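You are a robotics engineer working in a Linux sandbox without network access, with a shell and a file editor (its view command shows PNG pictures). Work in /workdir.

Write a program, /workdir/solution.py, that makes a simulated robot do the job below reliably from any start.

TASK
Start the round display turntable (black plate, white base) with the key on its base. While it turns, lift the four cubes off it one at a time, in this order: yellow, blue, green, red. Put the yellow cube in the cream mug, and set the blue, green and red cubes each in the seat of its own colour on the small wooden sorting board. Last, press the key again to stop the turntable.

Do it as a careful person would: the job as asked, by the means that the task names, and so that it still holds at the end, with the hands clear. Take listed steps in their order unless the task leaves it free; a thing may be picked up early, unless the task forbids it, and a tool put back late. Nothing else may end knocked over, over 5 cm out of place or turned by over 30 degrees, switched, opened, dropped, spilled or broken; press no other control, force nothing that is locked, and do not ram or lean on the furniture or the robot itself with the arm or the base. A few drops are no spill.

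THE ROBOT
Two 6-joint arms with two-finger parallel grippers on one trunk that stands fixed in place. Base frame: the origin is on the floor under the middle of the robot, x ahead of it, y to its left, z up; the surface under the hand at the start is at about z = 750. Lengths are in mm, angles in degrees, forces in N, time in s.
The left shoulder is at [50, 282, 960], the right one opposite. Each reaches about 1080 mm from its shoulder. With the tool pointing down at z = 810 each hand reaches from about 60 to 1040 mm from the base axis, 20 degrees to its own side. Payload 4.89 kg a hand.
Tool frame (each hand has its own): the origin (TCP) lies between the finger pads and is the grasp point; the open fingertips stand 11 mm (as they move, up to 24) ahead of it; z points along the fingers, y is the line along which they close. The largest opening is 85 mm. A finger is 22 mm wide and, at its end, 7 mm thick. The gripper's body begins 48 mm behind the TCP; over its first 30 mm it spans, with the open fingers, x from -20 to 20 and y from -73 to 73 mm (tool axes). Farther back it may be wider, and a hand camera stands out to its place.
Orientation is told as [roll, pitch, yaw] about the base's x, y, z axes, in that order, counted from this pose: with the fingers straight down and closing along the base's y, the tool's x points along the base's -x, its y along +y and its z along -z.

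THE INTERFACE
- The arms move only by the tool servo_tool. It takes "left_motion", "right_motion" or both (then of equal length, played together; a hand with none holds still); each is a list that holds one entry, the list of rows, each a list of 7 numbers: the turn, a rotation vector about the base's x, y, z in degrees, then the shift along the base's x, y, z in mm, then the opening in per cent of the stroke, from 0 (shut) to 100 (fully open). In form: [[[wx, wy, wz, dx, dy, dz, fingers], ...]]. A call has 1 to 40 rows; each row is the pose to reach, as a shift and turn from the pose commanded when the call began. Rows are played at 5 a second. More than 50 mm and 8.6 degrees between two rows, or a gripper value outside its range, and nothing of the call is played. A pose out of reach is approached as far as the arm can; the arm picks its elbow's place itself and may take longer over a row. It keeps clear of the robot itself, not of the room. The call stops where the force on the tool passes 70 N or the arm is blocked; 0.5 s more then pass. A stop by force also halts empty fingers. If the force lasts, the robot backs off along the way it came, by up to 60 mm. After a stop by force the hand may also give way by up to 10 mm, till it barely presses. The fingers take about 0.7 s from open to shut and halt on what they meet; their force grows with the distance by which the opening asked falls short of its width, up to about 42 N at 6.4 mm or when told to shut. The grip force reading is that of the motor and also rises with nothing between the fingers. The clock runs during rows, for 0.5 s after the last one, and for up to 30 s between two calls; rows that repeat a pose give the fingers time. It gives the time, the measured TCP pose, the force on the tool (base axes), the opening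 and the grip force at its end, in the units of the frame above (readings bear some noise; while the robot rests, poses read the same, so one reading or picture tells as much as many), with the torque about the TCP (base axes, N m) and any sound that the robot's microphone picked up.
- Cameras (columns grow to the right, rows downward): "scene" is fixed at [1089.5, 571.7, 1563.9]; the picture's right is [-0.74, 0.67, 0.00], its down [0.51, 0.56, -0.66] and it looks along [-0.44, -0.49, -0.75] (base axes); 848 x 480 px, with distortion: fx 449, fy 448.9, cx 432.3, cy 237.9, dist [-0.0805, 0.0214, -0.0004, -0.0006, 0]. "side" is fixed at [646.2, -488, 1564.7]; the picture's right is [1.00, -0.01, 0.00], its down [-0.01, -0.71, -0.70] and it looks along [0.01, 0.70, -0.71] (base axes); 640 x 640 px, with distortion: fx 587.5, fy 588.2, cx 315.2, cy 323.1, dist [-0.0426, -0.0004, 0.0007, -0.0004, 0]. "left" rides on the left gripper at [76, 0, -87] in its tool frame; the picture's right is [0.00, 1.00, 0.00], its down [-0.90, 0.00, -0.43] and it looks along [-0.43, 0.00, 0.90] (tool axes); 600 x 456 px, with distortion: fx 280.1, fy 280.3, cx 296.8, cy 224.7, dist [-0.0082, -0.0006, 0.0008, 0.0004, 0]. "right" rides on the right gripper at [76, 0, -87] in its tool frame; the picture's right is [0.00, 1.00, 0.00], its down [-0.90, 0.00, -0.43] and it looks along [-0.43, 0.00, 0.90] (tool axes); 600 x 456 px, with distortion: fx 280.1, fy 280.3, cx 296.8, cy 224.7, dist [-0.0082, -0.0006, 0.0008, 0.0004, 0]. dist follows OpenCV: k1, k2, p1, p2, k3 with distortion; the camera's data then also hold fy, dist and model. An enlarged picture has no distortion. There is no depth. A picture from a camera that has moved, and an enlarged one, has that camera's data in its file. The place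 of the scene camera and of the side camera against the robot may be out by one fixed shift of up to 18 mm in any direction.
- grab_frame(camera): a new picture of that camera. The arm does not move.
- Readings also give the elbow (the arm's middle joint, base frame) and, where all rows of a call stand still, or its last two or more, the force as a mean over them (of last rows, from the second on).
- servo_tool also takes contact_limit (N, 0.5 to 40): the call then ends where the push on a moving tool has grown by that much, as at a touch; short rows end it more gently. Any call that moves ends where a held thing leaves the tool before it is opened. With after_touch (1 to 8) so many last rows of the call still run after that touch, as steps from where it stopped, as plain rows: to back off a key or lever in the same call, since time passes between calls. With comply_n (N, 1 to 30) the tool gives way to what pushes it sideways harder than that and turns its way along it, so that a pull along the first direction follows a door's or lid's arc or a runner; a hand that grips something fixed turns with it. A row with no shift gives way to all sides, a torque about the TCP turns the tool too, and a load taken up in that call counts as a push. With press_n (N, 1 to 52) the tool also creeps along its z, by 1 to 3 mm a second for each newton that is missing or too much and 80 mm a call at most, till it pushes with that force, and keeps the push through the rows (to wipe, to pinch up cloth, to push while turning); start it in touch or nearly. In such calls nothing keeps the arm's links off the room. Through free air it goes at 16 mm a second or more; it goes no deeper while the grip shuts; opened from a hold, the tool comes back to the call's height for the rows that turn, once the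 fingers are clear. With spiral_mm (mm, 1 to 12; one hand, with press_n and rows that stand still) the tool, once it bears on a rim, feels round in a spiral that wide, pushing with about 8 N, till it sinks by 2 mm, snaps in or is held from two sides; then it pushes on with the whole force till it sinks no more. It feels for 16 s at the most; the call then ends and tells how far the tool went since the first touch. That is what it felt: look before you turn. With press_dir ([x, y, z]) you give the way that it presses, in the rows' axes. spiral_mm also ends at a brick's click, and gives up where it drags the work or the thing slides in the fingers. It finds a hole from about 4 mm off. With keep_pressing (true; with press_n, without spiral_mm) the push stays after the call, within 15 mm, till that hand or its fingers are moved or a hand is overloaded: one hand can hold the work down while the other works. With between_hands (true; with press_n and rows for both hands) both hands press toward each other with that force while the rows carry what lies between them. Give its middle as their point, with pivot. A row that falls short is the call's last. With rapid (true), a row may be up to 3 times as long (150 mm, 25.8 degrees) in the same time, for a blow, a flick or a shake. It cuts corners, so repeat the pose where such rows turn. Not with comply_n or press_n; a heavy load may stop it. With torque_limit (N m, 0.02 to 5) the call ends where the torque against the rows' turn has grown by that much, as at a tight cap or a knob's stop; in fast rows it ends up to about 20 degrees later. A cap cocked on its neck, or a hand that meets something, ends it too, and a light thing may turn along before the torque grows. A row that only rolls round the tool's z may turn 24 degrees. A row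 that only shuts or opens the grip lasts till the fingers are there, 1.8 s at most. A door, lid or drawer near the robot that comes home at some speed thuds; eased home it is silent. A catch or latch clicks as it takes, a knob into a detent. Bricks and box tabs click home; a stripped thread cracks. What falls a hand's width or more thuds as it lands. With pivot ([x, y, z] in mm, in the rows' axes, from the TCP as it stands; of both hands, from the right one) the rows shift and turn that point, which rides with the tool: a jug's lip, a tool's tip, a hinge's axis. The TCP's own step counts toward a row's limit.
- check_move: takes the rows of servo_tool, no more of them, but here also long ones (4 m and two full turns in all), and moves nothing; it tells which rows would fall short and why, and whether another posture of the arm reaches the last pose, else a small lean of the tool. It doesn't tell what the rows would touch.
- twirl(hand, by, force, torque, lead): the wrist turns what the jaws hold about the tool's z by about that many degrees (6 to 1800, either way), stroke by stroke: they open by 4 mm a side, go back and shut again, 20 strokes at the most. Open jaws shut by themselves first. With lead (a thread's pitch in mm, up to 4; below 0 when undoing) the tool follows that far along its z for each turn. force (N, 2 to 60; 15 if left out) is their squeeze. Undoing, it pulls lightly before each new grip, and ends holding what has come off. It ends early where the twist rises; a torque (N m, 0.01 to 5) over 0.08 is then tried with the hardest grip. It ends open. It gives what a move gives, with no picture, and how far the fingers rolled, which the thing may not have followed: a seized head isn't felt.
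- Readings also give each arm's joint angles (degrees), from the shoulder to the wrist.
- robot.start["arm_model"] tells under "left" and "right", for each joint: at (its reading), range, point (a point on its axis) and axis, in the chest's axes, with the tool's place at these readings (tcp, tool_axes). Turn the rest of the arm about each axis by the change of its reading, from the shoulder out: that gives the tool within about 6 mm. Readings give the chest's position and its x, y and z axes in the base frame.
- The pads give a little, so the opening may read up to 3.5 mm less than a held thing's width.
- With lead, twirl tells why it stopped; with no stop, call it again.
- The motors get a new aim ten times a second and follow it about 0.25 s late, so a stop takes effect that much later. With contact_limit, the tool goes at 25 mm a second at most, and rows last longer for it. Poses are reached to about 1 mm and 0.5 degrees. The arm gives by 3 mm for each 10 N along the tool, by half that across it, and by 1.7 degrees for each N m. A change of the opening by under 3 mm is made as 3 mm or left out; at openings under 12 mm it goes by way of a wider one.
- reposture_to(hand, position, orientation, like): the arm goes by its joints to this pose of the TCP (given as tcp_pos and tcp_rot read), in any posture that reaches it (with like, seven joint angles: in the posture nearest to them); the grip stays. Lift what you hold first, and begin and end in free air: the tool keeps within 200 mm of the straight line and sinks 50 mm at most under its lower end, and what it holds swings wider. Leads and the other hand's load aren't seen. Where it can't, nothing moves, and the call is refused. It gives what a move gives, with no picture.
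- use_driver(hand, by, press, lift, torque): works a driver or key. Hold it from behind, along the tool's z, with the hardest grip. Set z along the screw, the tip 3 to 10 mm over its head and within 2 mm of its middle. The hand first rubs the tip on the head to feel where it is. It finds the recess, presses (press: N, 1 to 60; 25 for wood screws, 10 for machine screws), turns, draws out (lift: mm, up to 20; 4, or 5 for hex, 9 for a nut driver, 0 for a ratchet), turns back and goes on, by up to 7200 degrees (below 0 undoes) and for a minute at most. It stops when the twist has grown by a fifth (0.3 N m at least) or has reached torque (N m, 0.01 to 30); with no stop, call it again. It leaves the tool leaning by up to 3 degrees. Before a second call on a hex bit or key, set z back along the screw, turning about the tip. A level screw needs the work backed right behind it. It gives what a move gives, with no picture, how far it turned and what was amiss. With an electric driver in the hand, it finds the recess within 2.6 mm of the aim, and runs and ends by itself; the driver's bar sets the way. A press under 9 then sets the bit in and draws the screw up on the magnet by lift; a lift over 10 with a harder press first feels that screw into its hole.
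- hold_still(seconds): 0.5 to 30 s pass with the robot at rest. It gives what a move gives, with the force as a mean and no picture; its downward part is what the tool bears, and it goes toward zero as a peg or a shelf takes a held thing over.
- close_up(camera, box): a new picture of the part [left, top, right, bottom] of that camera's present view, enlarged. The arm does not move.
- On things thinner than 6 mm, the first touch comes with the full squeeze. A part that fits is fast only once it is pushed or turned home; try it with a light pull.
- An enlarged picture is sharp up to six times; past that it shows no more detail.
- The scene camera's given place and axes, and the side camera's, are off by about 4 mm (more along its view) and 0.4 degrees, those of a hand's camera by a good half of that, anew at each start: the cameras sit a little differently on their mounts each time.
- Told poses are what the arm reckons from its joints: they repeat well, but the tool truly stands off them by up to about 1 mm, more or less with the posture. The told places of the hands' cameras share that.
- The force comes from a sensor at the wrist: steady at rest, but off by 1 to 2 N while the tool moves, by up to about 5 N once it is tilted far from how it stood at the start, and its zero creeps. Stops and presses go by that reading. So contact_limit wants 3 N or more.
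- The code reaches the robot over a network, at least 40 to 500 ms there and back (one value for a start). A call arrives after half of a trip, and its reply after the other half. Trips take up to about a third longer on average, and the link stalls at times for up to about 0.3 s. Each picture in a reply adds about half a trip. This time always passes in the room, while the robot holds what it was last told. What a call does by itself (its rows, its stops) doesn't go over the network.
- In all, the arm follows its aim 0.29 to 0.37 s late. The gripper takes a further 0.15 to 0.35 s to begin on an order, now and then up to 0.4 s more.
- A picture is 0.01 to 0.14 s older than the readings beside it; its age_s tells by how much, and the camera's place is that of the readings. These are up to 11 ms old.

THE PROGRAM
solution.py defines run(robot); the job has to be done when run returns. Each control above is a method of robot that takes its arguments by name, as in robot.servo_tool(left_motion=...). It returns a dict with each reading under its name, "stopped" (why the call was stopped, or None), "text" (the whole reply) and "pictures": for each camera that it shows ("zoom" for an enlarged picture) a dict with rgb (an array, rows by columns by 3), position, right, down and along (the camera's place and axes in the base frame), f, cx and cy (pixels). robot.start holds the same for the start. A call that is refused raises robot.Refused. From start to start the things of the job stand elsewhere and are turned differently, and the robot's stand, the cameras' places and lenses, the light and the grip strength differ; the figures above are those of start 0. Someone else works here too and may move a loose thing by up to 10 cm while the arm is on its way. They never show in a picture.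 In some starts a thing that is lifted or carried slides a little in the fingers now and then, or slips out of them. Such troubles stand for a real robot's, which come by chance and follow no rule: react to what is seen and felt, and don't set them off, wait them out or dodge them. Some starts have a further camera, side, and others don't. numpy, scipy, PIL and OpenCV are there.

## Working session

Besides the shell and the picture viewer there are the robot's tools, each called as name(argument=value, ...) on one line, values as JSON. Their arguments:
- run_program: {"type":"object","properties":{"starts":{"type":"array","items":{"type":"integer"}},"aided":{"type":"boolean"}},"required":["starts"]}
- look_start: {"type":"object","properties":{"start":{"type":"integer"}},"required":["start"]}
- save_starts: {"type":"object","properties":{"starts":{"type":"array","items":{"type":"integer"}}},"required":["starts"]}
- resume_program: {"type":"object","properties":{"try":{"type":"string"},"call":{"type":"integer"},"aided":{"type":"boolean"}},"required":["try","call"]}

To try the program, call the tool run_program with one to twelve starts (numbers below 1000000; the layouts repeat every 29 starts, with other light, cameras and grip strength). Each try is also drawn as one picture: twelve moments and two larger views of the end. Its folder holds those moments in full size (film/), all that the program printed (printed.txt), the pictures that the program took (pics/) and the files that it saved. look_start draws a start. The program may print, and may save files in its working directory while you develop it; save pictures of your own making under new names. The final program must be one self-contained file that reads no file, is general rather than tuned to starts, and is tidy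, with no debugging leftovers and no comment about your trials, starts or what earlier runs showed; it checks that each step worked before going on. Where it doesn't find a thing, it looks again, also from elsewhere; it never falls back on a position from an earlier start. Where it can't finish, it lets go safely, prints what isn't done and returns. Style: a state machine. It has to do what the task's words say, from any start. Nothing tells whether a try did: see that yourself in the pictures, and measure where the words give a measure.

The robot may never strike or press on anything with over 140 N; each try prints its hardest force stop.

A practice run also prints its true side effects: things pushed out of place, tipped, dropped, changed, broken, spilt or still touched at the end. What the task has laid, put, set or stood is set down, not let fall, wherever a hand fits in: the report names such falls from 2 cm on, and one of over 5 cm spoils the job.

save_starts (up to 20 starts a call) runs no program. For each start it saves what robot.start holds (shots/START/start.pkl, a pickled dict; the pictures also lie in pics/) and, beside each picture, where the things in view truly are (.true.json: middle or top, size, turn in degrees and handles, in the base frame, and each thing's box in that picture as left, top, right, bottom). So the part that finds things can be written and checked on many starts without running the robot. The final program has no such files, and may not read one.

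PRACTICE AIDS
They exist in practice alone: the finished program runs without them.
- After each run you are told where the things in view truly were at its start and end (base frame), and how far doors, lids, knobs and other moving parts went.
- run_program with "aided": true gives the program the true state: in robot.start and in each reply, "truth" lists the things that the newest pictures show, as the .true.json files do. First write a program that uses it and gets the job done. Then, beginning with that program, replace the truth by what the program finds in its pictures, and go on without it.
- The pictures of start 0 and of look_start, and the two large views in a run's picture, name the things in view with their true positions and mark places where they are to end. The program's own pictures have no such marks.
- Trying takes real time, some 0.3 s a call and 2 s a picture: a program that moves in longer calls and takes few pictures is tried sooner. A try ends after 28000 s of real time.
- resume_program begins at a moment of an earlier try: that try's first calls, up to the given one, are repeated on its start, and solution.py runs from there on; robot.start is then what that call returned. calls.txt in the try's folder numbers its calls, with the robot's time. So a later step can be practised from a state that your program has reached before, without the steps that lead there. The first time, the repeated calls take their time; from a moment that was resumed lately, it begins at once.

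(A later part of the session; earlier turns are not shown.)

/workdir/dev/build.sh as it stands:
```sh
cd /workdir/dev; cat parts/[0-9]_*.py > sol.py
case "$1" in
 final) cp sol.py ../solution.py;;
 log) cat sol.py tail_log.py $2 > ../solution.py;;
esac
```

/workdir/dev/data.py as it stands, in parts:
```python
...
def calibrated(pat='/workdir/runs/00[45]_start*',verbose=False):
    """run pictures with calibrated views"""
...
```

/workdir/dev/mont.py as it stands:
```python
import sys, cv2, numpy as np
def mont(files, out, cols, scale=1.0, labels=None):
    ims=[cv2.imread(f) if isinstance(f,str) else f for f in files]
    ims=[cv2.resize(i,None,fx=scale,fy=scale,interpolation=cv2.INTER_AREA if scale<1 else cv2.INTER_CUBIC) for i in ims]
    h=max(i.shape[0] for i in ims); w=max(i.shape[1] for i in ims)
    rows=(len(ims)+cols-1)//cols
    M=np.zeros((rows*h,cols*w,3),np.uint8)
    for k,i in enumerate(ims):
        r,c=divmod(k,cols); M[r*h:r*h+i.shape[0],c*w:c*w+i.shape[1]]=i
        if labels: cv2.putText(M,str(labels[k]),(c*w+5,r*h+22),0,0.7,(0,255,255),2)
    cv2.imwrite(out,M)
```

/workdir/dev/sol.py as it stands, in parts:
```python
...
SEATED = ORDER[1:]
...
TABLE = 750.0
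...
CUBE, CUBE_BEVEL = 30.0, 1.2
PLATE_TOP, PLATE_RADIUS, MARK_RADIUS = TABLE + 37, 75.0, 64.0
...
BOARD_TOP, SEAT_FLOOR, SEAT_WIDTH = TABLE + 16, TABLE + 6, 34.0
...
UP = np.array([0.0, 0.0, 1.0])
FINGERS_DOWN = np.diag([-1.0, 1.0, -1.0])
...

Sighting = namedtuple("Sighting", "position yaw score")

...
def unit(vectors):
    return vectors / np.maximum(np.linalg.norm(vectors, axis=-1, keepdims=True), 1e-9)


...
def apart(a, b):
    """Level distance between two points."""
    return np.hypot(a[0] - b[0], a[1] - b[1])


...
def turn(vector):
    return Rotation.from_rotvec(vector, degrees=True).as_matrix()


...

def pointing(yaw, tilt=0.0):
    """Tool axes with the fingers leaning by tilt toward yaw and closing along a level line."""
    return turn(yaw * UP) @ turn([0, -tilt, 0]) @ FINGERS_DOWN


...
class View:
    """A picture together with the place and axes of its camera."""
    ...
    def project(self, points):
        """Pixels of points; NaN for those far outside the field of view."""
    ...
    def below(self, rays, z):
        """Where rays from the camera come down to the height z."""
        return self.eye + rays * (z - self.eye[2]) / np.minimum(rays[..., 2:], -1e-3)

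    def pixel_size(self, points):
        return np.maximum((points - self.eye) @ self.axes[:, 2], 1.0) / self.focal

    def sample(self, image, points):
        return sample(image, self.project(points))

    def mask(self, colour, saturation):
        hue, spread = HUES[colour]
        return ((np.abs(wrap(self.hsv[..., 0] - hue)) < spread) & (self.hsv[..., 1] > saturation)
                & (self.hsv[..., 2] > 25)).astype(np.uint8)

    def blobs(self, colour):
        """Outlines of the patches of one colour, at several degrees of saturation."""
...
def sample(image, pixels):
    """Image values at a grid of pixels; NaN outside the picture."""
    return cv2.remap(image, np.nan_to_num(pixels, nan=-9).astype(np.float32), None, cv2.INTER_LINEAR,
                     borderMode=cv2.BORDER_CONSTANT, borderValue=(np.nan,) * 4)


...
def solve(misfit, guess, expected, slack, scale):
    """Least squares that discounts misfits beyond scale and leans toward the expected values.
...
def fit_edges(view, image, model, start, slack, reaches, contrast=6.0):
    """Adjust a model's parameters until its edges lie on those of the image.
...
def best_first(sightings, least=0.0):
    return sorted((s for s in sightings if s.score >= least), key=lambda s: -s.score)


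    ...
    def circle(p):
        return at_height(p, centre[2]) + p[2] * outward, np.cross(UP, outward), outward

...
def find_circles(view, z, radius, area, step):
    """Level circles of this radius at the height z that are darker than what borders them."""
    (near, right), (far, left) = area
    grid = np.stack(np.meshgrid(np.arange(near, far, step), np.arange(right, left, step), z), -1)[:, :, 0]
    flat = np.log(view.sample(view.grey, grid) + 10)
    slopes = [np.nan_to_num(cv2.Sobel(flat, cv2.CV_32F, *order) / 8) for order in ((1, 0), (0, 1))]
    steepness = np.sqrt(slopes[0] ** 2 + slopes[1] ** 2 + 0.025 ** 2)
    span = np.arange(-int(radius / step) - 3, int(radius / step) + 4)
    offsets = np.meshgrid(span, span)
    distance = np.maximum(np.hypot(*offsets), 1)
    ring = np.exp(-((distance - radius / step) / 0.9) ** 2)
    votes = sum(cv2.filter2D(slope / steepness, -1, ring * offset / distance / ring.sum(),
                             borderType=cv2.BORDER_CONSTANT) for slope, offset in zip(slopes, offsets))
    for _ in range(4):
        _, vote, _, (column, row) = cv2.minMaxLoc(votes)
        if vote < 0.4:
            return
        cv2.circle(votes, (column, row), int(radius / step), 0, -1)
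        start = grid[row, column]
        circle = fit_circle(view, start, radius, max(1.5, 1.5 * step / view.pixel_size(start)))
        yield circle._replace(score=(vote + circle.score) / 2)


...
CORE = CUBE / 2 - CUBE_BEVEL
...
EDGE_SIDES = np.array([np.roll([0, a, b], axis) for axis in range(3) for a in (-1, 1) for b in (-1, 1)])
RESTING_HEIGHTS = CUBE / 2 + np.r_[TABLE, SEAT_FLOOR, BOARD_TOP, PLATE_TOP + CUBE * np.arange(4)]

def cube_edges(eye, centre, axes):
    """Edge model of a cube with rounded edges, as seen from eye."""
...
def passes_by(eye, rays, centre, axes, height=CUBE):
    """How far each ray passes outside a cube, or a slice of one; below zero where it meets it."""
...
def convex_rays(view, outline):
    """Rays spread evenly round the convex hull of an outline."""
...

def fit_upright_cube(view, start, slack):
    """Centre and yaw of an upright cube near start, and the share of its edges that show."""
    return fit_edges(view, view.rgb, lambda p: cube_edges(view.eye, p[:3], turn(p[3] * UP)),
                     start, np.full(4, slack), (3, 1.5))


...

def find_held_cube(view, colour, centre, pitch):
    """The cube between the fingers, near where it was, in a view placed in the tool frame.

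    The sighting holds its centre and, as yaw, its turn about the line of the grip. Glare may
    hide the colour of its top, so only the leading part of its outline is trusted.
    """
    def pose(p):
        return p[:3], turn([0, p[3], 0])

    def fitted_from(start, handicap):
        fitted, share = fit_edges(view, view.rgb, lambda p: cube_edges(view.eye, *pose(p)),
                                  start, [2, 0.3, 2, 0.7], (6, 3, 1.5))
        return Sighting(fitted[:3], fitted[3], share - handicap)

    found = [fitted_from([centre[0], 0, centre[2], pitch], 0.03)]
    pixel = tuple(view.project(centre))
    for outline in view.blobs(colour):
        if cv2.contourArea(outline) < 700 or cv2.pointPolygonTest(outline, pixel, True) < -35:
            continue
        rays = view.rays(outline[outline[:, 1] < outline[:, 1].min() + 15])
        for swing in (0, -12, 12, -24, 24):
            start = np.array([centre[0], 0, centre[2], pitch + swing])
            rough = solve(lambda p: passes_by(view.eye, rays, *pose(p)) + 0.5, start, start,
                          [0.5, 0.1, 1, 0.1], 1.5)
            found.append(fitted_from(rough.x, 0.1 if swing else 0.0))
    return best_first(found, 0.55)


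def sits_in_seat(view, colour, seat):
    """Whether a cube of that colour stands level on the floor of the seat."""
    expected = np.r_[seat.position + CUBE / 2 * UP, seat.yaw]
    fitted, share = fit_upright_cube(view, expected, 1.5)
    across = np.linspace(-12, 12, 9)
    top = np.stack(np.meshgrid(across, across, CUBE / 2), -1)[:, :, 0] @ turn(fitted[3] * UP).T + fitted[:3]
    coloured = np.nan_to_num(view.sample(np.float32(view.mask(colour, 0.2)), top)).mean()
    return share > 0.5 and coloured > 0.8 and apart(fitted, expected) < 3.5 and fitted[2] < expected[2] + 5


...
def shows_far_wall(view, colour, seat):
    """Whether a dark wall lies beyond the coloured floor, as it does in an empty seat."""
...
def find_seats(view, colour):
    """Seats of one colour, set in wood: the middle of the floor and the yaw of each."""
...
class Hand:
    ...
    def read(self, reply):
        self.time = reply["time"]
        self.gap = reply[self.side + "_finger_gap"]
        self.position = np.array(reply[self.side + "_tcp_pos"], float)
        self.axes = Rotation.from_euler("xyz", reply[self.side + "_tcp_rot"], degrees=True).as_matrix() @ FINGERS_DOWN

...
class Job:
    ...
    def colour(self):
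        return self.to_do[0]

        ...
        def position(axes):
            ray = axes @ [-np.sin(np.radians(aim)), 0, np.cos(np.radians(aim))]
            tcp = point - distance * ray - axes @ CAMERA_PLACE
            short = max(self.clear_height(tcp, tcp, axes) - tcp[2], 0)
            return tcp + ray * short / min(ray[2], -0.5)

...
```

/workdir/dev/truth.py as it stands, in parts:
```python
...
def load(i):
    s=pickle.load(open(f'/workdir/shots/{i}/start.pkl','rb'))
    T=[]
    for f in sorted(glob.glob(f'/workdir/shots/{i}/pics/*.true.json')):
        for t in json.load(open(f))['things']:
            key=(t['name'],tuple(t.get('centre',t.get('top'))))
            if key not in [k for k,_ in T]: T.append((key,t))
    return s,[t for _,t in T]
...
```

run_program(starts=[1,3,6,9,14,21], aided=true)

```text
start 1: the program ran to its end; ended at 413 s after 207 calls; force stops 0; side effects: none; picture: runs/014_start1/film.png
truly, at the start (base frame, mm): turntable key middle [781.0, 209.0, 772.0], slid to -0.0 (shut 0.0, open 2.0); cube middle [849.0, 141.0, 892.0], turned -135.0 degrees; cocoa mug top [1027.0, 330.0, 757.0], turned -80.0 degrees; cube middle [849.0, 141.0, 862.0], turned -135.0 degrees; blue seat of the sorting board top [626.0, -39.0, 756.0], turned -135.0 degrees; cube middle [849.0, 141.0, 832.0], turned -135.0 degrees; green seat of the sorting board top [665.0, 0.0, 756.0], turned -135.0 degrees; cube middle [849.0, 141.0, 802.0], turned -135.0 degrees; red seat of the sorting board top [704.0, 39.0, 756.0], turned -135.0 degrees; sorting board middle [665.0, 0.0, 758.0], turned -135.0 degrees; barrel plug middle [765.0, -295.0, 755.0], turned 63.0 degrees
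truly, at the end (base frame, mm): turntable key middle [781.0, 209.0, 772.0], slid to -0.0 (shut 0.0, open 2.0); cube middle [1033.0, 327.0, 772.0], turned 177.0 degrees; cocoa mug top [1027.0, 330.0, 757.0], turned -80.0 degrees; cube middle [626.0, -39.0, 771.0], turned -45.0 degrees; blue seat of the sorting board top [626.0, -39.0, 756.0], turned -135.0 degrees; cube middle [679.0, 0.0, 781.0], turned -42.0 degrees; green seat of the sorting board top [665.0, 0.0, 756.0], turned -135.0 degrees; cube middle [849.0, 141.0, 802.0], turned 8.0 degrees; red seat of the sorting board top [704.0, 39.0, 756.0], turned -135.0 degrees
truly, parts that move: turntable key slides from 0 (shut) to 2 (open) mm: -0 at the start, -0 to -0 on the way, -0 at the end; turntable plate turns from 0 (shut) to 360 (open) degrees: 0 at the start, 0 to 8783.2 on the way, 8783.2 at the end; read key slides from 0 (shut) to 2 (open) mm: -0 at the start, -0 to -0 on the way, -0 at the end
The yellow cube is in the mug.
PLACE: INJ 24 4
The blue cube has slipped out of the fingers.
The blue cube is not seen in the blue seat.
The blue cube is in the blue seat.
PLACE: INJ 12 -10
The green cube has slipped out of the fingers.
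The green cube is not seen in the green seat.
PICK: the fingers did not shut squarely on the green cube
PICK: the fingers did not shut squarely on the green cube
PICK: the fingers did not shut squarely on the green cube
PICK: the fingers did not shut squarely on the green cube
PICK: the fingers did not shut squarely on the green cube
PICK: the fingers did not shut squarely on the green cube
PICK: the fingers did not shut squarely on the green cube
PICK: the fingers did not shut squarely on the green cube
PICK: the fingers did not shut squarely on the green cube
PICK: the fingers did not shut squarely on the green cube
PICK does not succeed.
Not done: placing the green cube, placing the red cube.

start 3: the program ran to its end; ended at 304 s after 153 calls; force stops 0; side effects: none; picture: runs/014_start3/film.png
truly, at the start (base frame, mm): turntable key middle [551.0, -20.0, 772.0], slid to -0.0 (shut 0.0, open 2.0); cube middle [619.0, -88.0, 892.0], turned -135.0 degrees; cocoa mug top [812.0, -67.0, 757.0], turned 119.0 degrees; cube middle [619.0, -88.0, 862.0], turned -135.0 degrees; blue seat of the sorting board top [396.0, -269.0, 756.0], turned -135.0 degrees; cube middle [619.0, -88.0, 832.0], turned -135.0 degrees; green seat of the sorting board top [435.0, -230.0, 756.0], turned -135.0 degrees; cube middle [619.0, -88.0, 802.0], turned -135.0 degrees; red seat of the sorting board top [474.0, -191.0, 756.0], turned -135.0 degrees; barrel plug middle [730.0, -331.0, 755.0], turned 63.0 degrees; sorting board middle [435.0, -230.0, 758.0], turned -135.0 degrees; turntable plate middle [619.0, -88.0, 784.0], turned to 0.0 degrees (shut 0.0, open 360.0); ferrite bead middle [785.0, -353.0, 756.0], turned 65.0 degrees; display turntable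 middle [607.0, -77.0, 765.0], turned -135.0 degrees; bauble middle [974.0, -412.0, 1032.0], turned -105.0 degrees
truly, at the end (base frame, mm): turntable key middle [551.0, -20.0, 772.0], slid to -0.0 (shut 0.0, open 2.0); cube middle [813.0, -68.0, 772.0], turned 115.0 degrees; cube middle [396.0, -270.0, 771.0], turned -135.0 degrees; blue seat of the sorting board top [396.0, -269.0, 756.0], turned -135.0 degrees; cube middle [434.0, -230.0, 771.0], turned 135.0 degrees; green seat of the sorting board top [435.0, -230.0, 756.0], turned -135.0 degrees; cube middle [474.0, -192.0, 771.0], turned -65.0 degrees; red seat of the sorting board top [474.0, -191.0, 756.0], turned -135.0 degrees
truly, parts that move: turntable key slides from 0 (shut) to 2 (open) mm: -0 at the start, -0 to -0 on the way, -0 at the end; turntable plate turns from 0 (shut) to 360 (open) degrees: 0 at the start, 0 to 6150.9 on the way, 6150.9 at the end; read key slides from 0 (shut) to 2 (open) mm: -0 at the start, -0 to -0 on the way, -0 at the end
The yellow cube is in the mug.
PLACE: INJ 20 2
The blue cube has slipped out of the fingers.
The blue cube is not seen in the blue seat.
The blue cube is in the blue seat.
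PLACE: INJ 37 -2
The green cube has slipped out of the fingers.
The green cube is not seen in the green seat.
The green cube is in the green seat.
PLACE: INJ 37 -12
The red cube has slipped out of the fingers.
The red cube is not seen in the red seat.
The red cube is in the red seat.
The job is done.

start 6: the program ran to its end; ended at 549 s after 289 calls; force stops 0; side effects: none; picture: runs/014_start6/film.png
truly, at the start (base frame, mm): turntable key middle [583.0, -130.0, 772.0], slid to -0.0 (shut 0.0, open 2.0); cube middle [651.0, -198.0, 892.0], turned -135.0 degrees; cube middle [651.0, -198.0, 862.0], turned -135.0 degrees; blue seat of the sorting board top [428.0, -378.0, 756.0], turned -135.0 degrees; cube middle [651.0, -198.0, 832.0], turned -135.0 degrees; green seat of the sorting board top [467.0, -339.0, 756.0], turned -135.0 degrees; cube middle [651.0, -198.0, 802.0], turned -135.0 degrees; red seat of the sorting board top [506.0, -300.0, 756.0], turned -135.0 degrees; turntable plate middle [651.0, -198.0, 784.0], turned to 0.0 degrees (shut 0.0, open 360.0); display turntable middle [639.0, -187.0, 765.0], turned -135.0 degrees; sorting board middle [467.0, -339.0, 758.0], turned -135.0 degrees; barrel plug middle [765.0, -437.0, 755.0], turned 63.0 degrees
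truly, at the end (base frame, mm): turntable key middle [583.0, -130.0, 772.0], slid to -0.0 (shut 0.0, open 2.0); cube middle [846.0, -252.0, 772.0], turned -170.0 degrees; cocoa mug top [846.0, -254.0, 757.0], turned -27.0 degrees; cube middle [428.0, -379.0, 771.0], turned 135.0 degrees; blue seat of the sorting board top [428.0, -378.0, 756.0], turned -135.0 degrees; cube middle [467.0, -340.0, 771.0], turned -45.0 degrees; green seat of the sorting board top [467.0, -339.0, 756.0], turned -135.0 degrees; cube middle [506.0, -301.0, 771.0], turned -45.0 degrees; red seat of the sorting board top [506.0, -300.0, 756.0], turned -135.0 degrees
truly, parts that move: turntable key slides from 0 (shut) to 2 (open) mm: -0 at the start, -0 to -0 on the way, -0 at the end; turntable plate turns from 0 (shut) to 360 (open) degrees: 0 at the start, 0 to 11980.5 on the way, 11980.5 at the end; read key slides from 0 (shut) to 2 (open) mm: -0 at the start, -0 to -0 on the way, -0 at the end
The yellow cube is in the mug.
PLACE: INJ 18 7
The blue cube has slipped out of the fingers.
The blue cube is not seen in the blue seat.
PICK: the blue cube is not seen where it was expected
PICK: the blue cube is not seen where it was expected
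PICK: the blue cube is not seen where it was expected
The blue cube is in the blue seat.
PLACE: INJ 24 6
The green cube has slipped out of the fingers.
The green cube is not seen in the green seat.
PICK: the green cube is not seen where it was expected
PICK: the green cube is not seen where it was expected
PICK: the green cube is not seen where it was expected
PICK: the green cube is not seen where it was expected
PICK: the green cube is not seen where it was expected
PICK: the green cube is not seen where it was expected
PICK: the green cube is not seen where it was expected
The green cube is in the green seat.
PLACE: INJ 44 14
The red cube has slipped out of the fingers.
The red cube is not seen in the red seat.
PICK: the red cube is not seen where it was expected
PICK: the red cube is not seen where it was expected
The red cube is in the red seat.
The job is done.

start 9: the program ran to its end; ended at 385 s after 187 calls; force stops 0; side effects: none; picture: runs/014_start9/film.png
truly, at the start (base frame, mm): turntable key middle [743.0, 31.0, 772.0], slid to -0.0 (shut 0.0, open 2.0); cube middle [811.0, -37.0, 892.0], turned -135.0 degrees; cube middle [811.0, -37.0, 862.0], turned -135.0 degrees; blue seat of the sorting board top [588.0, -218.0, 756.0], turned -135.0 degrees; cube middle [811.0, -37.0, 832.0], turned -135.0 degrees; green seat of the sorting board top [627.0, -179.0, 756.0], turned -135.0 degrees; cube middle [811.0, -37.0, 802.0], turned -135.0 degrees; red seat of the sorting board top [666.0, -140.0, 756.0], turned -135.0 degrees; sorting board middle [627.0, -179.0, 758.0], turned -135.0 degrees
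truly, at the end (base frame, mm): turntable key middle [743.0, 31.0, 772.0], slid to -0.0 (shut 0.0, open 2.0); cube middle [999.0, 17.0, 772.0], turned -154.0 degrees; cube middle [588.0, -218.0, 771.0], turned 135.0 degrees; blue seat of the sorting board top [588.0, -218.0, 756.0], turned -135.0 degrees; cube middle [627.0, -180.0, 771.0], turned 45.0 degrees; green seat of the sorting board top [627.0, -179.0, 756.0], turned -135.0 degrees; cube middle [666.0, -140.0, 771.0], turned 135.0 degrees; red seat of the sorting board top [666.0, -140.0, 756.0], turned -135.0 degrees
truly, parts that move: turntable key slides from 0 (shut) to 2 (open) mm: -0 at the start, -0 to -0 on the way, -0 at the end; turntable plate turns from 0 (shut) to 360 (open) degrees: 0 at the start, 0 to 7993.6 on the way, 7993.6 at the end; read key slides from 0 (shut) to 2 (open) mm: -0 at the start, -0 to -0 on the way, -0 at the end
The yellow cube is in the mug.
PLACE: INJ 26 12
The blue cube has slipped out of the fingers.
The blue cube is not seen in the blue seat.
PICK: the blue cube is not seen where it was expected
PICK: the blue cube is not seen where it was expected
PICK: the blue cube is not seen where it was expected
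PICK: the blue cube is not seen where it was expected
PICK: the blue cube is not seen where it was expected
The blue cube is in the blue seat.
PLACE: INJ 34 -9
The green cube has slipped out of the fingers.
The green cube is not seen in the green seat.
The green cube is in the green seat.
PLACE: INJ 32 5
The red cube has slipped out of the fingers.
The red cube is not seen in the red seat.
The red cube is in the red seat.
The job is done.

start 14: the program ran to its end; ended at 446 s after 247 calls; force stops 0; side effects: none; picture: runs/014_start14/film.png
truly, at the start (base frame, mm): turntable key middle [588.0, 190.0, 772.0], slid to -0.0 (shut 0.0, open 2.0); cube middle [655.0, 122.0, 892.0], turned -135.0 degrees; cocoa mug top [937.0, 149.0, 757.0], turned -86.0 degrees; cube middle [655.0, 122.0, 862.0], turned -135.0 degrees; blue seat of the sorting board top [433.0, -58.0, 756.0], turned -135.0 degrees; cube middle [655.0, 122.0, 832.0], turned -135.0 degrees; green seat of the sorting board top [472.0, -19.0, 756.0], turned -135.0 degrees; cube middle [655.0, 122.0, 802.0], turned -135.0 degrees; red seat of the sorting board top [511.0, 20.0, 756.0], turned -135.0 degrees; sorting board middle [472.0, -19.0, 758.0], turned -135.0 degrees; turntable plate middle [655.0, 122.0, 784.0], turned to -0.0 degrees (shut 0.0, open 360.0)
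truly, at the end (base frame, mm): turntable key middle [588.0, 190.0, 772.0], slid to -0.0 (shut 0.0, open 2.0); cube middle [941.0, 148.0, 772.0], turned 163.0 degrees; cube middle [434.0, -58.0, 771.0], turned -45.0 degrees; blue seat of the sorting board top [433.0, -58.0, 756.0], turned -135.0 degrees; cube middle [472.0, -20.0, 771.0], turned -135.0 degrees; green seat of the sorting board top [472.0, -20.0, 756.0], turned -135.0 degrees; cube middle [511.0, 19.0, 771.0], turned 45.0 degrees; red seat of the sorting board top [511.0, 19.0, 756.0], turned -135.0 degrees
truly, parts that move: turntable key slides from 0 (shut) to 2 (open) mm: -0 at the start, -0 to -0 on the way, -0 at the end; turntable plate turns from 0 (shut) to 360 (open) degrees: -0 at the start, -0 to 9598.7 on the way, 9598.7 at the end; read key slides from 0 (shut) to 2 (open) mm: -0 at the start, -0 to -0 on the way, -0 at the end
The yellow cube is in the mug.
PLACE: INJ 14 11
The blue cube has slipped out of the fingers.
The blue cube is not seen in the blue seat.
PICK: the blue cube is not seen where it was expected
The blue cube is in the blue seat.
PLACE: INJ 9 -2
The green cube has slipped out of the fingers.
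The green cube is not seen in the green seat.
PICK: the fingers did not shut squarely on the green cube
PICK: the fingers did not shut squarely on the green cube
PICK: the fingers did not shut squarely on the green cube
PICK: stopped in row 17 (left hand): the held thing left the tool; the commanded pose is now the measured one
PICK: the fingers did not shut squarely on the green cube
PICK: the fingers did not shut squarely on the green cube
The green cube is in the green seat.
PLACE: INJ 19 2
The red cube has slipped out of the fingers.
The red cube is not seen in the red seat.
PICK: the red cube is not seen where it was expected
PICK: the red cube is not seen where it was expected
PICK: the red cube is not seen where it was expected
PICK: the red cube is not seen where it was expected
The red cube is in the red seat.
The job is done.

start 21: the program ran to its end; ended at 479 s after 243 calls; force stops 0; side effects: none; picture: runs/014_start21/film.png
truly, at the start (base frame, mm): turntable key middle [696.0, 54.0, 772.0], slid to -0.0 (shut 0.0, open 2.0); cube middle [764.0, -14.0, 892.0], turned -135.0 degrees; cocoa mug top [1003.0, 246.0, 757.0], turned -90.0 degrees; cube middle [764.0, -14.0, 862.0], turned -135.0 degrees; blue seat of the sorting board top [541.0, -194.0, 756.0], turned -135.0 degrees; cube middle [764.0, -14.0, 832.0], turned -135.0 degrees; green seat of the sorting board top [580.0, -155.0, 756.0], turned -135.0 degrees; cube middle [764.0, -14.0, 802.0], turned -135.0 degrees; red seat of the sorting board top [619.0, -117.0, 756.0], turned -135.0 degrees; sorting board middle [580.0, -155.0, 758.0], turned -135.0 degrees; barrel plug middle [800.0, -331.0, 755.0], turned 63.0 degrees; turntable plate middle [764.0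, -14.0, 784.0], turned to 0.0 degrees (shut 0.0, open 360.0); ferrite bead middle [856.0, -353.0, 756.0], turned 65.0 degrees; display turntable middle [752.0, -3.0, 765.0], turned -135.0 degrees
truly, at the end (base frame, mm): turntable key middle [696.0, 54.0, 772.0], slid to -0.0 (shut 0.0, open 2.0); cube middle [995.0, 251.0, 772.0], turned 82.0 degrees; cocoa mug top [1003.0, 246.0, 757.0], turned -90.0 degrees; cube middle [540.0, -195.0, 771.0], turned -45.0 degrees; blue seat of the sorting board top [541.0, -194.0, 756.0], turned -135.0 degrees; cube middle [594.0, -155.0, 781.0], turned -43.0 degrees; green seat of the sorting board top [580.0, -155.0, 756.0], turned -135.0 degrees; cube middle [764.0, -14.0, 802.0], turned 119.0 degrees; red seat of the sorting board top [619.0, -117.0, 756.0], turned -135.0 degrees
truly, parts that move: turntable key slides from 0 (shut) to 2 (open) mm: -0 at the start, -0 to -0 on the way, -0 at the end; turntable plate turns from 0 (shut) to 360 (open) degrees: 0 at the start, 0 to 10333.6 on the way, 10333.6 at the end; read key slides from 0 (shut) to 2 (open) mm: -0 at the start, -0 to -0 on the way, -0 at the end
The yellow cube is in the mug.
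PLACE: INJ 26 12
The blue cube has slipped out of the fingers.
The blue cube is not seen in the blue seat.
PICK: the blue cube is not seen where it was expected
PICK: the blue cube is not seen where it was expected
PICK: the blue cube is not seen where it was expected
PICK: the blue cube is not seen where it was expected
PICK: the blue cube is not seen where it was expected
The blue cube is in the blue seat.
PLACE: INJ 13 -7
The green cube has slipped out of the fingers.
The green cube is not seen in the green seat.
PICK: the green cube is not seen where it was expected
PICK: the green cube is not seen where it was expected
PICK: the fingers did not shut squarely on the green cube
PICK does not succeed.
Not done: placing the green cube, placing the red cube.
```

```bash
cd /workdir/dev; sh build.sh log; cat > t_stray.py <<'E'
"""detections of stray cubes against truth"""
import sol,numpy as np,cv2,sys,pickle
from data import *
from mont import mont
def strays(pat):
    out=[]
    for e in calibrated(pat):
        tag,_,col=e['tag'].partition(':')
        if tag not in('pick','search') or not e['now']: continue
        e['col']=col; out.append(e)
    return out
if __name__=='__main__':
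    E=strays('/workdir/runs/014_start*')
    print(E[3]['now'])
    for e in E:
        e.pop('view'); e.pop('T')
    pickle.dump(E,open('/tmp/strays.pkl','wb')); print(len(E))
E
python t_stray.py; grep -n "green" ../runs/014_start1/trace.txt | sed -n 20,50p | cut -c1-190
```

```text
[{'name': 'turntable key', 'centre': [781.0, 209.0, 772.0], 'handles': [[781.0, 209.0, 774.0]], 'moves': 'slides', 'axis': [0.0, 0.0, -1.0], 'now': -0.0, 'shut_open': [0.0, 2.0]}, {'name': 'cube', 'centre': [1033.0, 327.0, 772.0], 'size': [30.0, 30.0, 30.0], 'yaw': 177.0, 'tilt': 0, 'foot_top_z': [757.0, 787.0]}, {'name': 'cocoa mug', 'top': [1027.0, 330.0, 757.0], 'size': [51.0, 51.0], 'yaw': -80.0}, {'name': 'cube', 'centre': [663.0, -19.0, 781.0], 'size': [30.0, 30.0, 30.0], 'yaw': -43.0, 'tilt': 0, 'foot_top_z': [766.0, 796.0]}, {'name': 'blue seat of the sorting board', 'top': [626.0, -39.0, 756.0], 'size': [34.0, 34.0], 'yaw': -135.0}, {'name': 'cube', 'centre': [849.0, 141.0, 832.0], 'size': [30.0, 30.0, 30.0], 'yaw': 152.0, 'tilt': 0, 'foot_top_z': [817.0, 847.0]}, {'name': 'green seat of the sorting board', 'top': [665.0, 0.0, 756.0], 'size': [34.0, 34.0], 'yaw': -135.0}, {'name': 'cube', 'centre': [849.0, 141.0, 802.0], 'size': [30.0, 30.0, 30.0], 'yaw': 152.0, 'tilt': 0, 'foot_top_z': [787.0, 817.0]}, {'name': 'red seat of the sorting board', 'top': [704.0, 39.0, 756.0], 'size': [34.0, 34.0], 'yaw': -135.0}, {'name': 'sorting board', 'centre': [665.0, 0.0, 758.0], 'size': [170.0, 64.0, 16.0], 'yaw': -135.0, 'tilt': 0, 'foot_top_z': [750.0, 766.0]}, {'name': 'turntable plate', 'centre': [849.0, 141.0, 784.0], 'moves': 'turns', 'axis': [0.0, 0.0, 1.0], 'pivot': [849.0, 141.0, 781.0], 'now': 2087.5, 'shut_open': [0.0, 360.0]}, {'name': 'display turntable', 'centre': [837.0, 153.0, 765.0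], 'size': [160.0, 192.0, 30.0], 'yaw': -135.0, 'tilt': 0, 'foot_top_z': [750.0, 780.0]}, {'name': 'barrel plug', 'centre': [765.0, -295.0, 755.0], 'size': [9.0, 9.0, 32.0], 'yaw': 63.0, 'tilt': 90, 'foot_top_z': [750.0, 759.0]}, {'name': 'ferrite bead', 'centre': [820.0, -317.0, 756.0], 'size': [12.0, 12.0, 18.0], 'yaw': 65.0, 'tilt': 90, 'foot_top_z': [750.0, 762.0]}]
160
131:82 grab_frame check:green
132:83 servo_tool search:green 168.7 left [652.7, 17.4, 1008.5] [-0.1, -9.1, -34.3] F [-0.1, -0.2, 0.0] gap 0.0  []
133:84 servo_tool search:green 171.3 left [652.6, 17.3, 1008.5] [-0.1, -9.1, -34.3] F [-0.1, 0.0, -0.1] gap 84.7  []
134:85 grab_frame search:green
135:86 servo_tool pick:green 174.2 left [646.1, 16.0, 958.8] [0.2, -5.1, -38.2] F [-0.4, 0.1, 0.6] gap 84.7  []
136:        > green cube ([645.6, 16.7, 862.0], 51.5, 0.67)
137:87 hold_still pick:green 175.3 left [646.2, 16.1, 958.8] [0.2, -5.1, -38.2] F [-0.3, 0.2, 0.3] gap 84.7  []
138:88 grab_frame pick:green
139:89 hold_still pick:green 176.5 left [646.2, 16.1, 958.8] [0.2, -5.1, -38.2] F [-0.3, 0.3, 0.5] gap 84.7  []
140:90 servo_tool pick:green 178.8 left [652.5, 12.2, 951.7] [0.2, -0.1, -40.7] F [-0.1, 0.3, 0.8] gap 84.7  []
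141:        > green cube ([652.0, 12.8, 832.0], 49.4, 0.67)
142:91 hold_still pick:green 179.9 left [652.6, 12.3, 951.7] [0.3, -0.1, -40.6] F [-0.2, 0.3, 0.8] gap 84.7  []
143:92 grab_frame pick:green
144:93 hold_still pick:green 181.1 left [652.6, 12.3, 951.6] [0.2, -0.1, -40.6] F [-0.2, 0.6, 0.9] gap 84.7  []
145:94 servo_tool pick/take:green 183.7 left [655.0, 11.1, 824.8] [0.2, 0.0, -41.6] F [0.2, -0.2, 0.1] gap 54.8  []
146:        > green cube ([654.9, 11.5, 832.0], 48.2, 0.68)
147:95 servo_tool pick/take/feel:green 186.6 left [655.4, 11.9, 878.2] [0.2, 0.0, -41.6] F [0.5, 0.7, 0.1] gap 54.8  []
148:96 servo_tool pick/take:green 192.1 left [654.7, 11.1, 883.4] [0.0, 0.0, -41.7] F [-0.2, 0.5, 0.5] gap 0.0  []
149:97 servo_tool pick/take:green 194.4 left [654.7, 11.1, 883.3] [0.0, 0.0, -41.7] F [-0.1, 0.5, 0.4] gap 55.1  []
150:98 servo_tool pick/take:green 196.0 left [655.1, 11.5, 923.4] [0.0, 0.0, -41.7] F [-0.1, 0.2, 0.6] gap 55.1  []
151:99 servo_tool pick:green 197.2 left [663.5, 3.3, 905.5] [0.1, -4.7, -41.8] F [-0.4, 0.1, 0.5] gap 55.1  []
152:100 servo_tool pick:green 199.5 left [663.5, 3.4, 905.5] [0.1, -4.7, -41.7] F [-0.3, 0.0, 0.7] gap 85.1  []
153:101 hold_still pick:green 200.6 left [663.5, 3.4, 905.5] [0.1, -4.7, -41.7] F [-0.3, 0.0, 0.6] gap 85.1  []
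154:102 grab_frame pick:green
155:103 hold_still pick:green 201.9 left [663.5, 3.4, 905.5] [0.1, -4.7, -41.8] F [-0.4, -0.1, 0.6] gap 85.1  []
156:104 servo_tool pick/take:green 204.7 left [652.3, 14.5, 825.5] [-0.1, -0.1, -43.7] F [0.0, 0.4, 0.6] gap 55.1  []
157:        > green cube ([652.2, 14.4, 832.0], 46.4, 0.66)
158:105 servo_tool pick/take/feel:green 207.7 left [652.0, 14.6, 878.4] [-0.1, -0.2, -43.7] F [0.3, -0.1, 0.2] gap 55.1  []
159:106 servo_tool pick/take:green 212.9 left [652.0, 14.5, 882.7] [-0.1, -0.2, -43.7] F [0.3, 0.4, -0.1] gap 0.0  []
160:107 servo_tool pick/take:green 215.0 left [652.0, 14.5, 882.7] [-0.1, -0.2, -43.7] F [0.4, 0.3, 0.1] gap 55.5  []
161:108 servo_tool pick/take:green 216.6 left [652.2, 14.5, 922.6] [-0.1, -0.1, -43.7] F [0.1, 0.0, -0.1] gap 55.5  []
```

```bash
cd /workdir/dev; cat > t_stray2.py <<'E'
import sol,numpy as np,cv2,sys,pickle,time
from mont import mont
E=pickle.load(open('/tmp/strays.pkl','rb'))
def view(e):
    p,R=e['tool']; return sol.View(e['pic'],p+R@e['mount'][0],R@e['mount'][1])
def true_cube(e):
    v=view(e); best=None
    seats=[np.array(t['top']) for t in e['now'] if 'seat' in t['name']]
    for t in e['now']:
        if t['name']!='cube': continue
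        c=np.array(t['centre']); s=v.sample(np.float32(v.mask(e['col'],0.3)),(c+[0,0,12])[None,None])
        if s[0,0]>0.5 and (best is None or c[2]>best['centre'][2]): best=t
    return best
if __name__=='__main__':
    ims=[];seen=set();L=[]
    for e in E:
        t=true_cube(e)
        if not t or t['centre'][2]>795 or not e['tag'].startswith('pick'): continue
        k=(e['src'],tuple(np.round(np.array(t['centre'])/3)))
        if k in seen: continue
        seen.add(k); v=view(e); c0=np.maximum(v.project(np.array(t['centre'])).astype(int)-80,0)
        ims.append(cv2.resize(np.uint8(v.rgb[...,::-1][c0[1]:c0[1]+160,c0[0]:c0[0]+160]),(256,256))); L.append('%d z%d t%d'%(e['src'],t['centre'][2],t['tilt']))
    mont(ims,'/tmp/m.png',6,1,L)
E
python t_stray2.py
```

```text
(no output)
```

View /tmp/m.png

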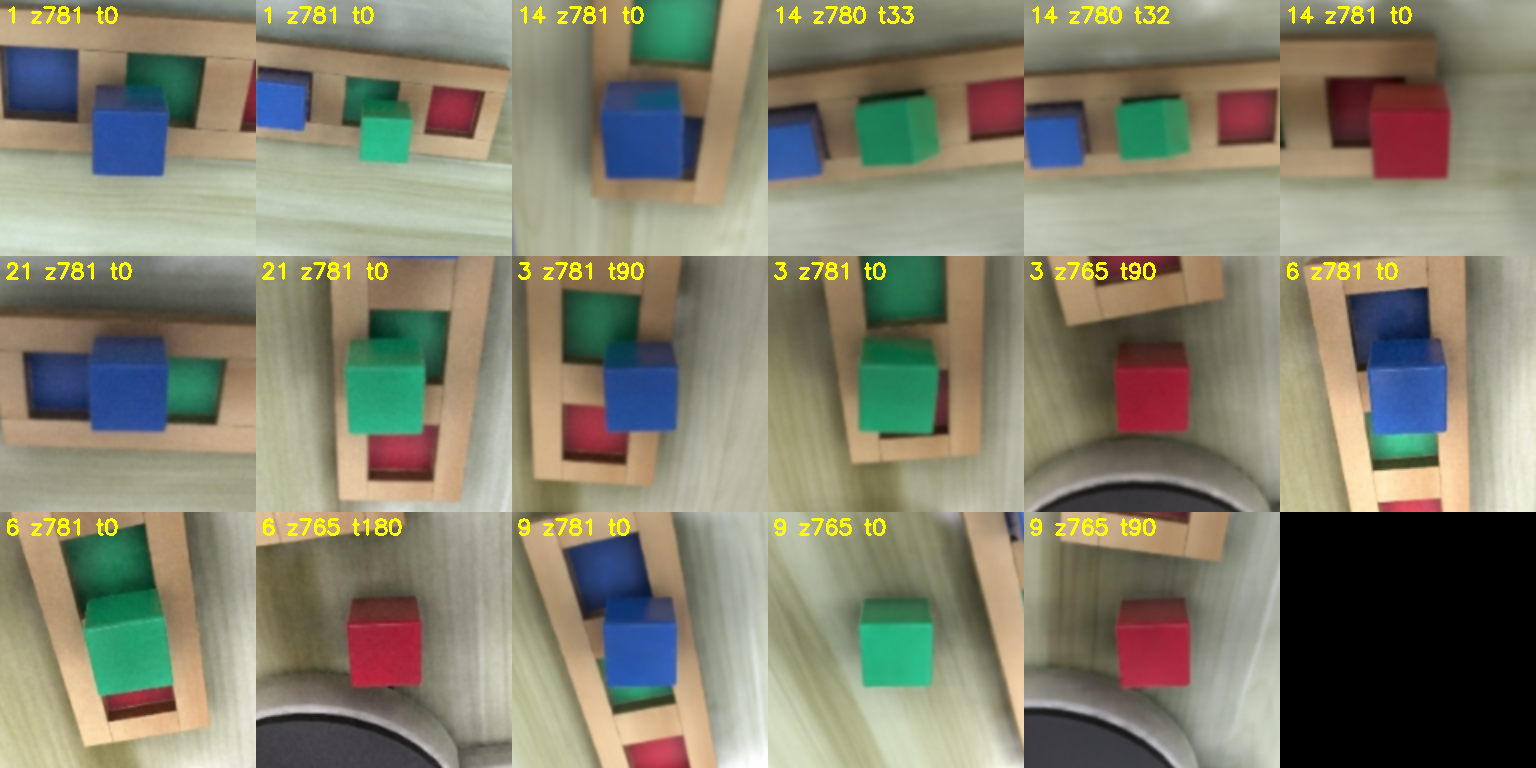

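```bash
cd /workdir/dev; cp -r parts parts_v2; cp sol.py sol_v2.py; cat > ed.py <<'E'
def sub(f,a,b):
    p='/workdir/dev/parts/'+{1:'1_head.py',2:'2_vision.py',3:'3_robot.py',4:'4_job.py'}[f]; s=open(p).read()
    assert s.count(a)==1,(s.count(a),a); open(p,'w').write(s.replace(a,b))
def between(f,a,b,new):
    p='/workdir/dev/parts/'+{1:'1_head.py',2:'2_vision.py',3:'3_robot.py',4:'4_job.py'}[f]; s=open(p).read()
    assert s.count(a)==1,(s.count(a),a); i=s.index(a); j=s.index(b,i); open(p,'w').write(s[:i]+new+s[j:])
E
python - <<'E'
from ed import *
sub(1,'Sighting = namedtuple("Sighting", "position yaw score")','Sighting = namedtuple("Sighting", "position yaw score pitch", defaults=[0.0, 0.0, 0.0])')
sub(1,'''def pointing(yaw, tilt=0.0):
    """Tool axes with the fingers leaning by tilt toward yaw and closing along a level line."""
    return turn(yaw * UP) @ turn([0, -tilt, 0]) @ FINGERS_DOWN
''','''def leaning(yaw, pitch=0.0):
    """Axes that head toward yaw and are raised by pitch; their y stays level."""
    return turn(yaw * UP) @ turn([0, -pitch, 0])


def pointing(yaw, tilt=0.0):
    """Tool axes with the fingers leaning by tilt toward yaw and closing along a level line."""
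    return leaning(yaw, tilt) @ FINGERS_DOWN


def level_grid(low, high, step, z):
    """Points at the height z that fill the box between two corners."""
    return np.stack(np.meshgrid(*map(np.arange, low[:2], high[:2], (step, step)), z), -1)[:, :, 0]
''')
sub(2,'''    (near, right), (far, left) = area
    grid = np.stack(np.meshgrid(np.arange(near, far, step), np.arange(right, left, step), z), -1)[:, :, 0]
''','''    grid = level_grid(*area, step, z)
''')
between(2,'def fit_upright_cube','def find_held_cube','''def fit_cube(view, start, slack):
    """Centre, yaw and, if start has one, pitch of a cube near start; and the share of its edges that show."""
    return fit_edges(view, view.rgb, lambda p: cube_edges(view.eye, p[:3], leaning(*p[3:])),
                     start, np.full(len(start), slack), (3, 1.5))


def cube_from_outline(view, rays, guess, turns, height=CUBE):
    """The cube of which an outline shows the top slice of the given height, from several first turns."""
    rise = (CUBE - height) / 2 * UP

    def stray(p):
        return passes_by(view.eye, rays, p[:3] + rise, leaning(*p[3:]), height)

    starts = [np.r_[guess - rise, angles] for angles in turns]
    rough = min((solve(stray, start, start, 30, 1.5) for start in starts), key=lambda fit: fit.cost)
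    fitted, share = fit_cube(view, rough.x, 3.0)
    on_outline = np.abs(stray(fitted)) < 0.7 + 1.3 * view.pixel_size(fitted[:3])
    return Sighting(fitted[:3], fitted[3], (share + on_outline.mean()) / 2, *fitted[4:])


def cube_within_outline(view, colour, rays, z):
    """The upright cube at about the height z whose top best fills a part of a larger outline."""
    patch = view.below(rays, z + CUBE / 2)
    grid = level_grid(patch.min(axis=0) - 8, patch.max(axis=0) + 8, 1.0, z + CUBE / 2)
    flat = np.nan_to_num(view.sample(view.rgb, grid))
    slope = np.linalg.norm(np.dstack(np.gradient(flat, axis=(0, 1))), axis=2)
    edges = slope / np.hypot(slope, 6)
    plain = np.nan_to_num(view.sample(np.float32(view.mask(colour, 0.42)), grid)) - edges

    def votes(yaw):
        beyond = np.abs(level_grid((-24, -24), (25, 25), 1.0, 0.0) @ leaning(yaw)).max(axis=2) - CORE
        return sum(cv2.filter2D(image, -1, kernel / kernel.sum(), borderType=cv2.BORDER_CONSTANT)
                   for image, kernel in ((edges, np.exp(-beyond ** 2)), (plain, 1.0 * (beyond < -2))))

    tally = np.array([votes(yaw) for yaw in range(0, 90, 5)])
    turned, row, column = np.unravel_index(tally.argmax(), tally.shape)
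    fitted, share = fit_cube(view, [*grid[row, column, :2], z, 5 * turned], 3.0)
    return Sighting(fitted[:3], fitted[3], share - 0.1 if tally.max() > 1.1 else 0.0)


def find_cubes(view, colour, resting_heights):
    """Cubes of one colour; resting_heights(point) tells how high a cube's centre may lie there.

    A cube's sides may mirror what it stands on, so that only its top shows the colour. An empty seat
    looks much like such a top and is left out. A cube on the board may lean into a seat, or merge
    with the colour of its floor.
    """
    def settled(cube):
        places = [view.below(cube.position - view.eye, z) for z in resting_heights(cube.position)]
        place = min(places, key=lambda place: abs(place[2] - cube.position[2]))
        slack = 12 + (np.linalg.norm(place - view.eye) / 100) ** 2
        return cube._replace(position=place, score=cube.score * (abs(place[2] - cube.position[2]) < slack))

    seats = find_seats(view, colour) if colour in SEATED else []
    seats = [seat for seat in seats if shows_far_wall(view, colour, seat)]
    found = []
    for outline in view.blobs(colour):
        rays = convex_rays(view, outline)
        ray = unit(rays.mean(axis=0))
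        distance = 0.6 * CUBE / np.linalg.norm(rays - ray, axis=1).mean()
        guess, on_board = view.eye + distance * ray, view.below(ray, BOARD_TOP + CUBE / 2)
        if guess[2] < TABLE - 0.2 * distance or ray[2] > -0.3:
            continue
        if any(apart(view.below(ray, BOARD_TOP), seat.position) < 10 for seat in seats):
            continue
        cubes = []
        if guess[2] < max(resting_heights(guess)) + 0.3 * distance:
            cubes += [settled(cube_from_outline(view, rays, guess, (0, 30, 60), height)) for height in (CUBE, 0)]
        if not best_first(cubes, 0.85) and np.linalg.norm(on_board - guess) < 0.8 * distance < 350:
            cubes += [settled(cube_within_outline(view, colour, rays, z)) for z in LOW_HEIGHTS[::2]]
            for pitch in (-30, 30):
                cube = cube_from_outline(view, rays, guess, [(yaw, pitch) for yaw in range(0, 180, 45)])
                cubes += [settled(cube._replace(score=cube.score - 0.1))] if 12 < abs(cube.pitch) < 55 else []
        found += cubes
    return best_first(found, 0.55)


''')
sub(2,'RESTING_HEIGHTS = CUBE / 2 + np.r_[TABLE, SEAT_FLOOR, BOARD_TOP, PLATE_TOP + CUBE * np.arange(4)]',
'''LOW_HEIGHTS = CUBE / 2 + np.array([TABLE, SEAT_FLOOR, BOARD_TOP, SEAT_FLOOR + CUBE])  # of a cube's centre
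STACK_HEIGHTS = CUBE / 2 + PLATE_TOP + CUBE * np.arange(4)''')
sub(2,'fit_upright_cube(view, expected, 1.5)','fit_cube(view, expected, 1.5)')
sub(2,'''    across = np.linspace(-12, 12, 9)
    top = np.stack(np.meshgrid(across, across, CUBE / 2), -1)[:, :, 0] @ turn(fitted[3] * UP).T + fitted[:3]
''','''    top = level_grid((-12, -12), (13, 13), 3.0, CUBE / 2) @ leaning(fitted[3]).T + fitted[:3]
''')
E
sh build.sh; cat > t_stray3.py <<'E'
from t_stray2 import *
import sol_v2
def heights(e):
    pl=[t for t in e['now'] if t['name']=='turntable plate']
    import truth
    pl=np.array((pl or [t for t in truth.load(e['src']%29)[1] if t['name']=='turntable plate'])[0]['centre'])
    return lambda p: sol.STACK_HEIGHTS if sol.apart(p,pl)<75 else sol.LOW_HEIGHTS
ok=ok2=n=0;T=0
for e in E:
    t=true_cube(e)
    if not t: print('no cube',e['file'][14:]); continue
    v=view(e); t0=time.process_time(); f=sol.find_cubes(v,e['col'],heights(e)); T=max(T,time.process_time()-t0)
    g=sol_v2.find_cubes(v,e['col'])
    c=np.array(t['centre']); good=lambda f: bool(f) and np.linalg.norm(f[0].position-c)<(4 if e['tag'][0]=='p' else 14)
    n+=1; ok+=good(f); ok2+=good(g)
    if not good(f) or (20<t['tilt']<70)!=(f[0].pitch!=0) or '-v' in sys.argv: print(e['file'][14:],e['tag'],t['centre'],t['yaw'],t['tilt'],[((s.position-c).round(1).tolist(),round(s.yaw),round(s.pitch),round(float(s.score),2)) for s in f[:2]])
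print(n,ok,ok2,T)
E
python t_stray3.py
```

```text
014_start14/pics/120_left.png pick:green [471.0, -16.0, 780.0] -125.0 33 [([-10.9, 12.3, 21.0], 41, 0, 0.67), ([-11.7, 11.0, 21.0], 43, 0, 0.59)]
014_start14/pics/132_left.png pick:green [471.0, -17.0, 780.0] -123.0 32 [([-10.8, 9.7, 21.0], 45, 0, 0.67), ([-7.6, 2.9, 1.0], 46, 0, 0.62)]
014_start14/pics/144_left.png pick:green [471.0, -17.0, 780.0] -120.0 31 [([-13.2, 11.0, 21.0], 49, 0, 0.62), ([-8.7, 6.9, 21.0], 136, -29, 0.62)]
014_start14/pics/155_left.png pick:green [471.0, -17.0, 780.0] -120.0 31 [([-12.0, 8.0, 21.0], 49, 0, 0.73), ([1.4, -9.1, -15.0], 142, -38, 0.72)]
014_start14/pics/166_left.png pick:green [471.0, -17.0, 780.0] -118.0 31 [([3.4, -10.0, -15.0], 146, -40, 0.67), ([-14.2, 8.9, 21.0], 53, 0, 0.65)]
014_start14/pics/177_left.png pick:green [471.0, -17.0, 780.0] -118.0 31 [([-12.9, 6.4, 21.0], 52, 0, 0.73)]
014_start14/pics/189_left.png pick:green [471.0, -17.0, 780.0] -117.0 30 [([1.1, -8.1, -15.0], 52, 0, 0.74), ([-14.6, 8.3, 21.0], 53, 0, 0.67)]
014_start14/pics/193_left.png pick:green [471.0, -17.0, 780.0] -117.0 30 [([4.7, 6.4, 21.0], 42, 0, 0.63)]
014_start14/pics/240_left.png search:red [525.0, 32.0, 781.0] 45.0 0 [([5.1, -3.6, -16.0], 45, 0, 0.94), ([3.3, -2.2, -10.0], 45, 0, 0.88)]
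014_start6/pics/223_left.png search:green [482.0, -321.0, 781.0] -46.0 0 [([2.6, -6.2, -16.0], 43, 0, 0.69), ([918.8, -239.6, -16.0], 46, 0, 0.65)]
014_start6/pics/274_right.png search:red [548.0, -233.0, 765.0] -50.0 180 [([558.0, -150.9, 0.0], 35, 0, 0.65)]
014_start6/pics/282_right.png pick:red [548.0, -233.0, 765.0] -50.0 180 []
014_start6/pics/285_right.png search:red [548.0, -233.0, 765.0] -50.0 180 [([329.8, -244.4, 36.0], 21, 0, 0.66)]
no cube 014_start6/pics/288_right.png
no cube 014_start6/pics/292_right.png
014_start9/pics/183_right.png search:red [708.0, -84.0, 765.0] 145.0 90 [([457.4, -231.2, 36.0], -5, 0, 0.62), ([260.6, -308.8, 36.0], -17, 0, 0.61)]
158 144 68 4.463999455000021
```

```bash
cd /workdir/dev; cat > t_stray4.py <<'E'
from t_stray2 import *
ims=[]
for e in E:
    if not any(e['file'].endswith(s) for s in ('14/pics/120_left.png','14/pics/166_left.png','14/pics/193_left.png','14/pics/116_left.png','6/pics/274_right.png','6/pics/282_right.png','9/pics/183_right.png','6/pics/285_right.png')): continue
    t=true_cube(e); v=view(e); c=np.array(t['centre']); c0=np.maximum(v.project(c).astype(int)-60,0)
    im=cv2.resize(np.uint8(v.rgb[...,::-1][c0[1]:c0[1]+120,c0[0]:c0[0]+120]),None,fx=3,fy=3,interpolation=cv2.INTER_CUBIC)
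    if 20<t['tilt']<70:
      for o in v.blobs(e['col']):
        if cv2.pointPolygonTest(o,tuple(v.project(c)),False)<0: continue
        rays=sol.convex_rays(v,o); R=[]
        for pitch in (-30,30):
            for yaw in range(0,180,45):
                s=sol.cube_from_outline(v,rays,c,[(yaw,pitch)]); R.append(s)
        R=sol.best_first(R); print(e['file'][-14:],t['yaw'],[((s.position-c).round(1).tolist(),round(s.yaw),round(s.pitch),round(float(s.score),2)) for s in R[:3]])
      s=R[0]; pts,_,r=sol.cube_edges(v.eye,s.position,sol.leaning(s.yaw,s.pitch))
      for p in (v.project(pts[r.any(axis=1)])-c0+0.5)*3: cv2.circle(im,tuple(p.astype(int)),1,(255,0,255),-1)
    ims.append(im)
mont(ims,'/tmp/m.png',4,1)
E
python t_stray4.py
```

```text
s/120_left.png -125.0 [([-2.2, -2.3, 0.3], 136, -23, 0.67), ([-2.1, -2.4, 0.0], 136, 157, 0.67), ([8.7, -20.1, -40.7], 44, 8, 0.55)]
s/120_left.png -125.0 [([3.5, -5.3, -11.6], 44, -46, 0.64), ([3.6, -5.5, -11.7], 44, 45, 0.62), ([-7.9, 7.5, 18.5], 134, -21, 0.61)]
s/166_left.png -118.0 [([6.8, -13.1, -24.2], 146, -40, 0.76), ([6.9, -13.1, -24.2], 146, 50, 0.76), ([6.8, -13.1, -24.3], -34, -50, 0.75)]
s/166_left.png -118.0 [([-10.1, 5.2, 19.0], 140, -23, 0.73), ([-10.8, 5.8, 19.8], -40, 21, 0.63), ([6.3, -6.8, -19.0], 52, 38, 0.6)]
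s/193_left.png -117.0 [([-4.1, -0.3, -9.3], 49, -53, 0.5), ([-4.1, -0.3, -9.6], 49, 37, 0.49), ([-5.3, -2.0, -7.8], 138, -5, 0.48)]
s/193_left.png -117.0 [([2.5, 4.3, 16.2], 45, -41, 0.62), ([2.5, 4.3, 16.1], 45, 49, 0.62), ([3.3, 3.7, 12.5], 138, -11, 0.6)]
```

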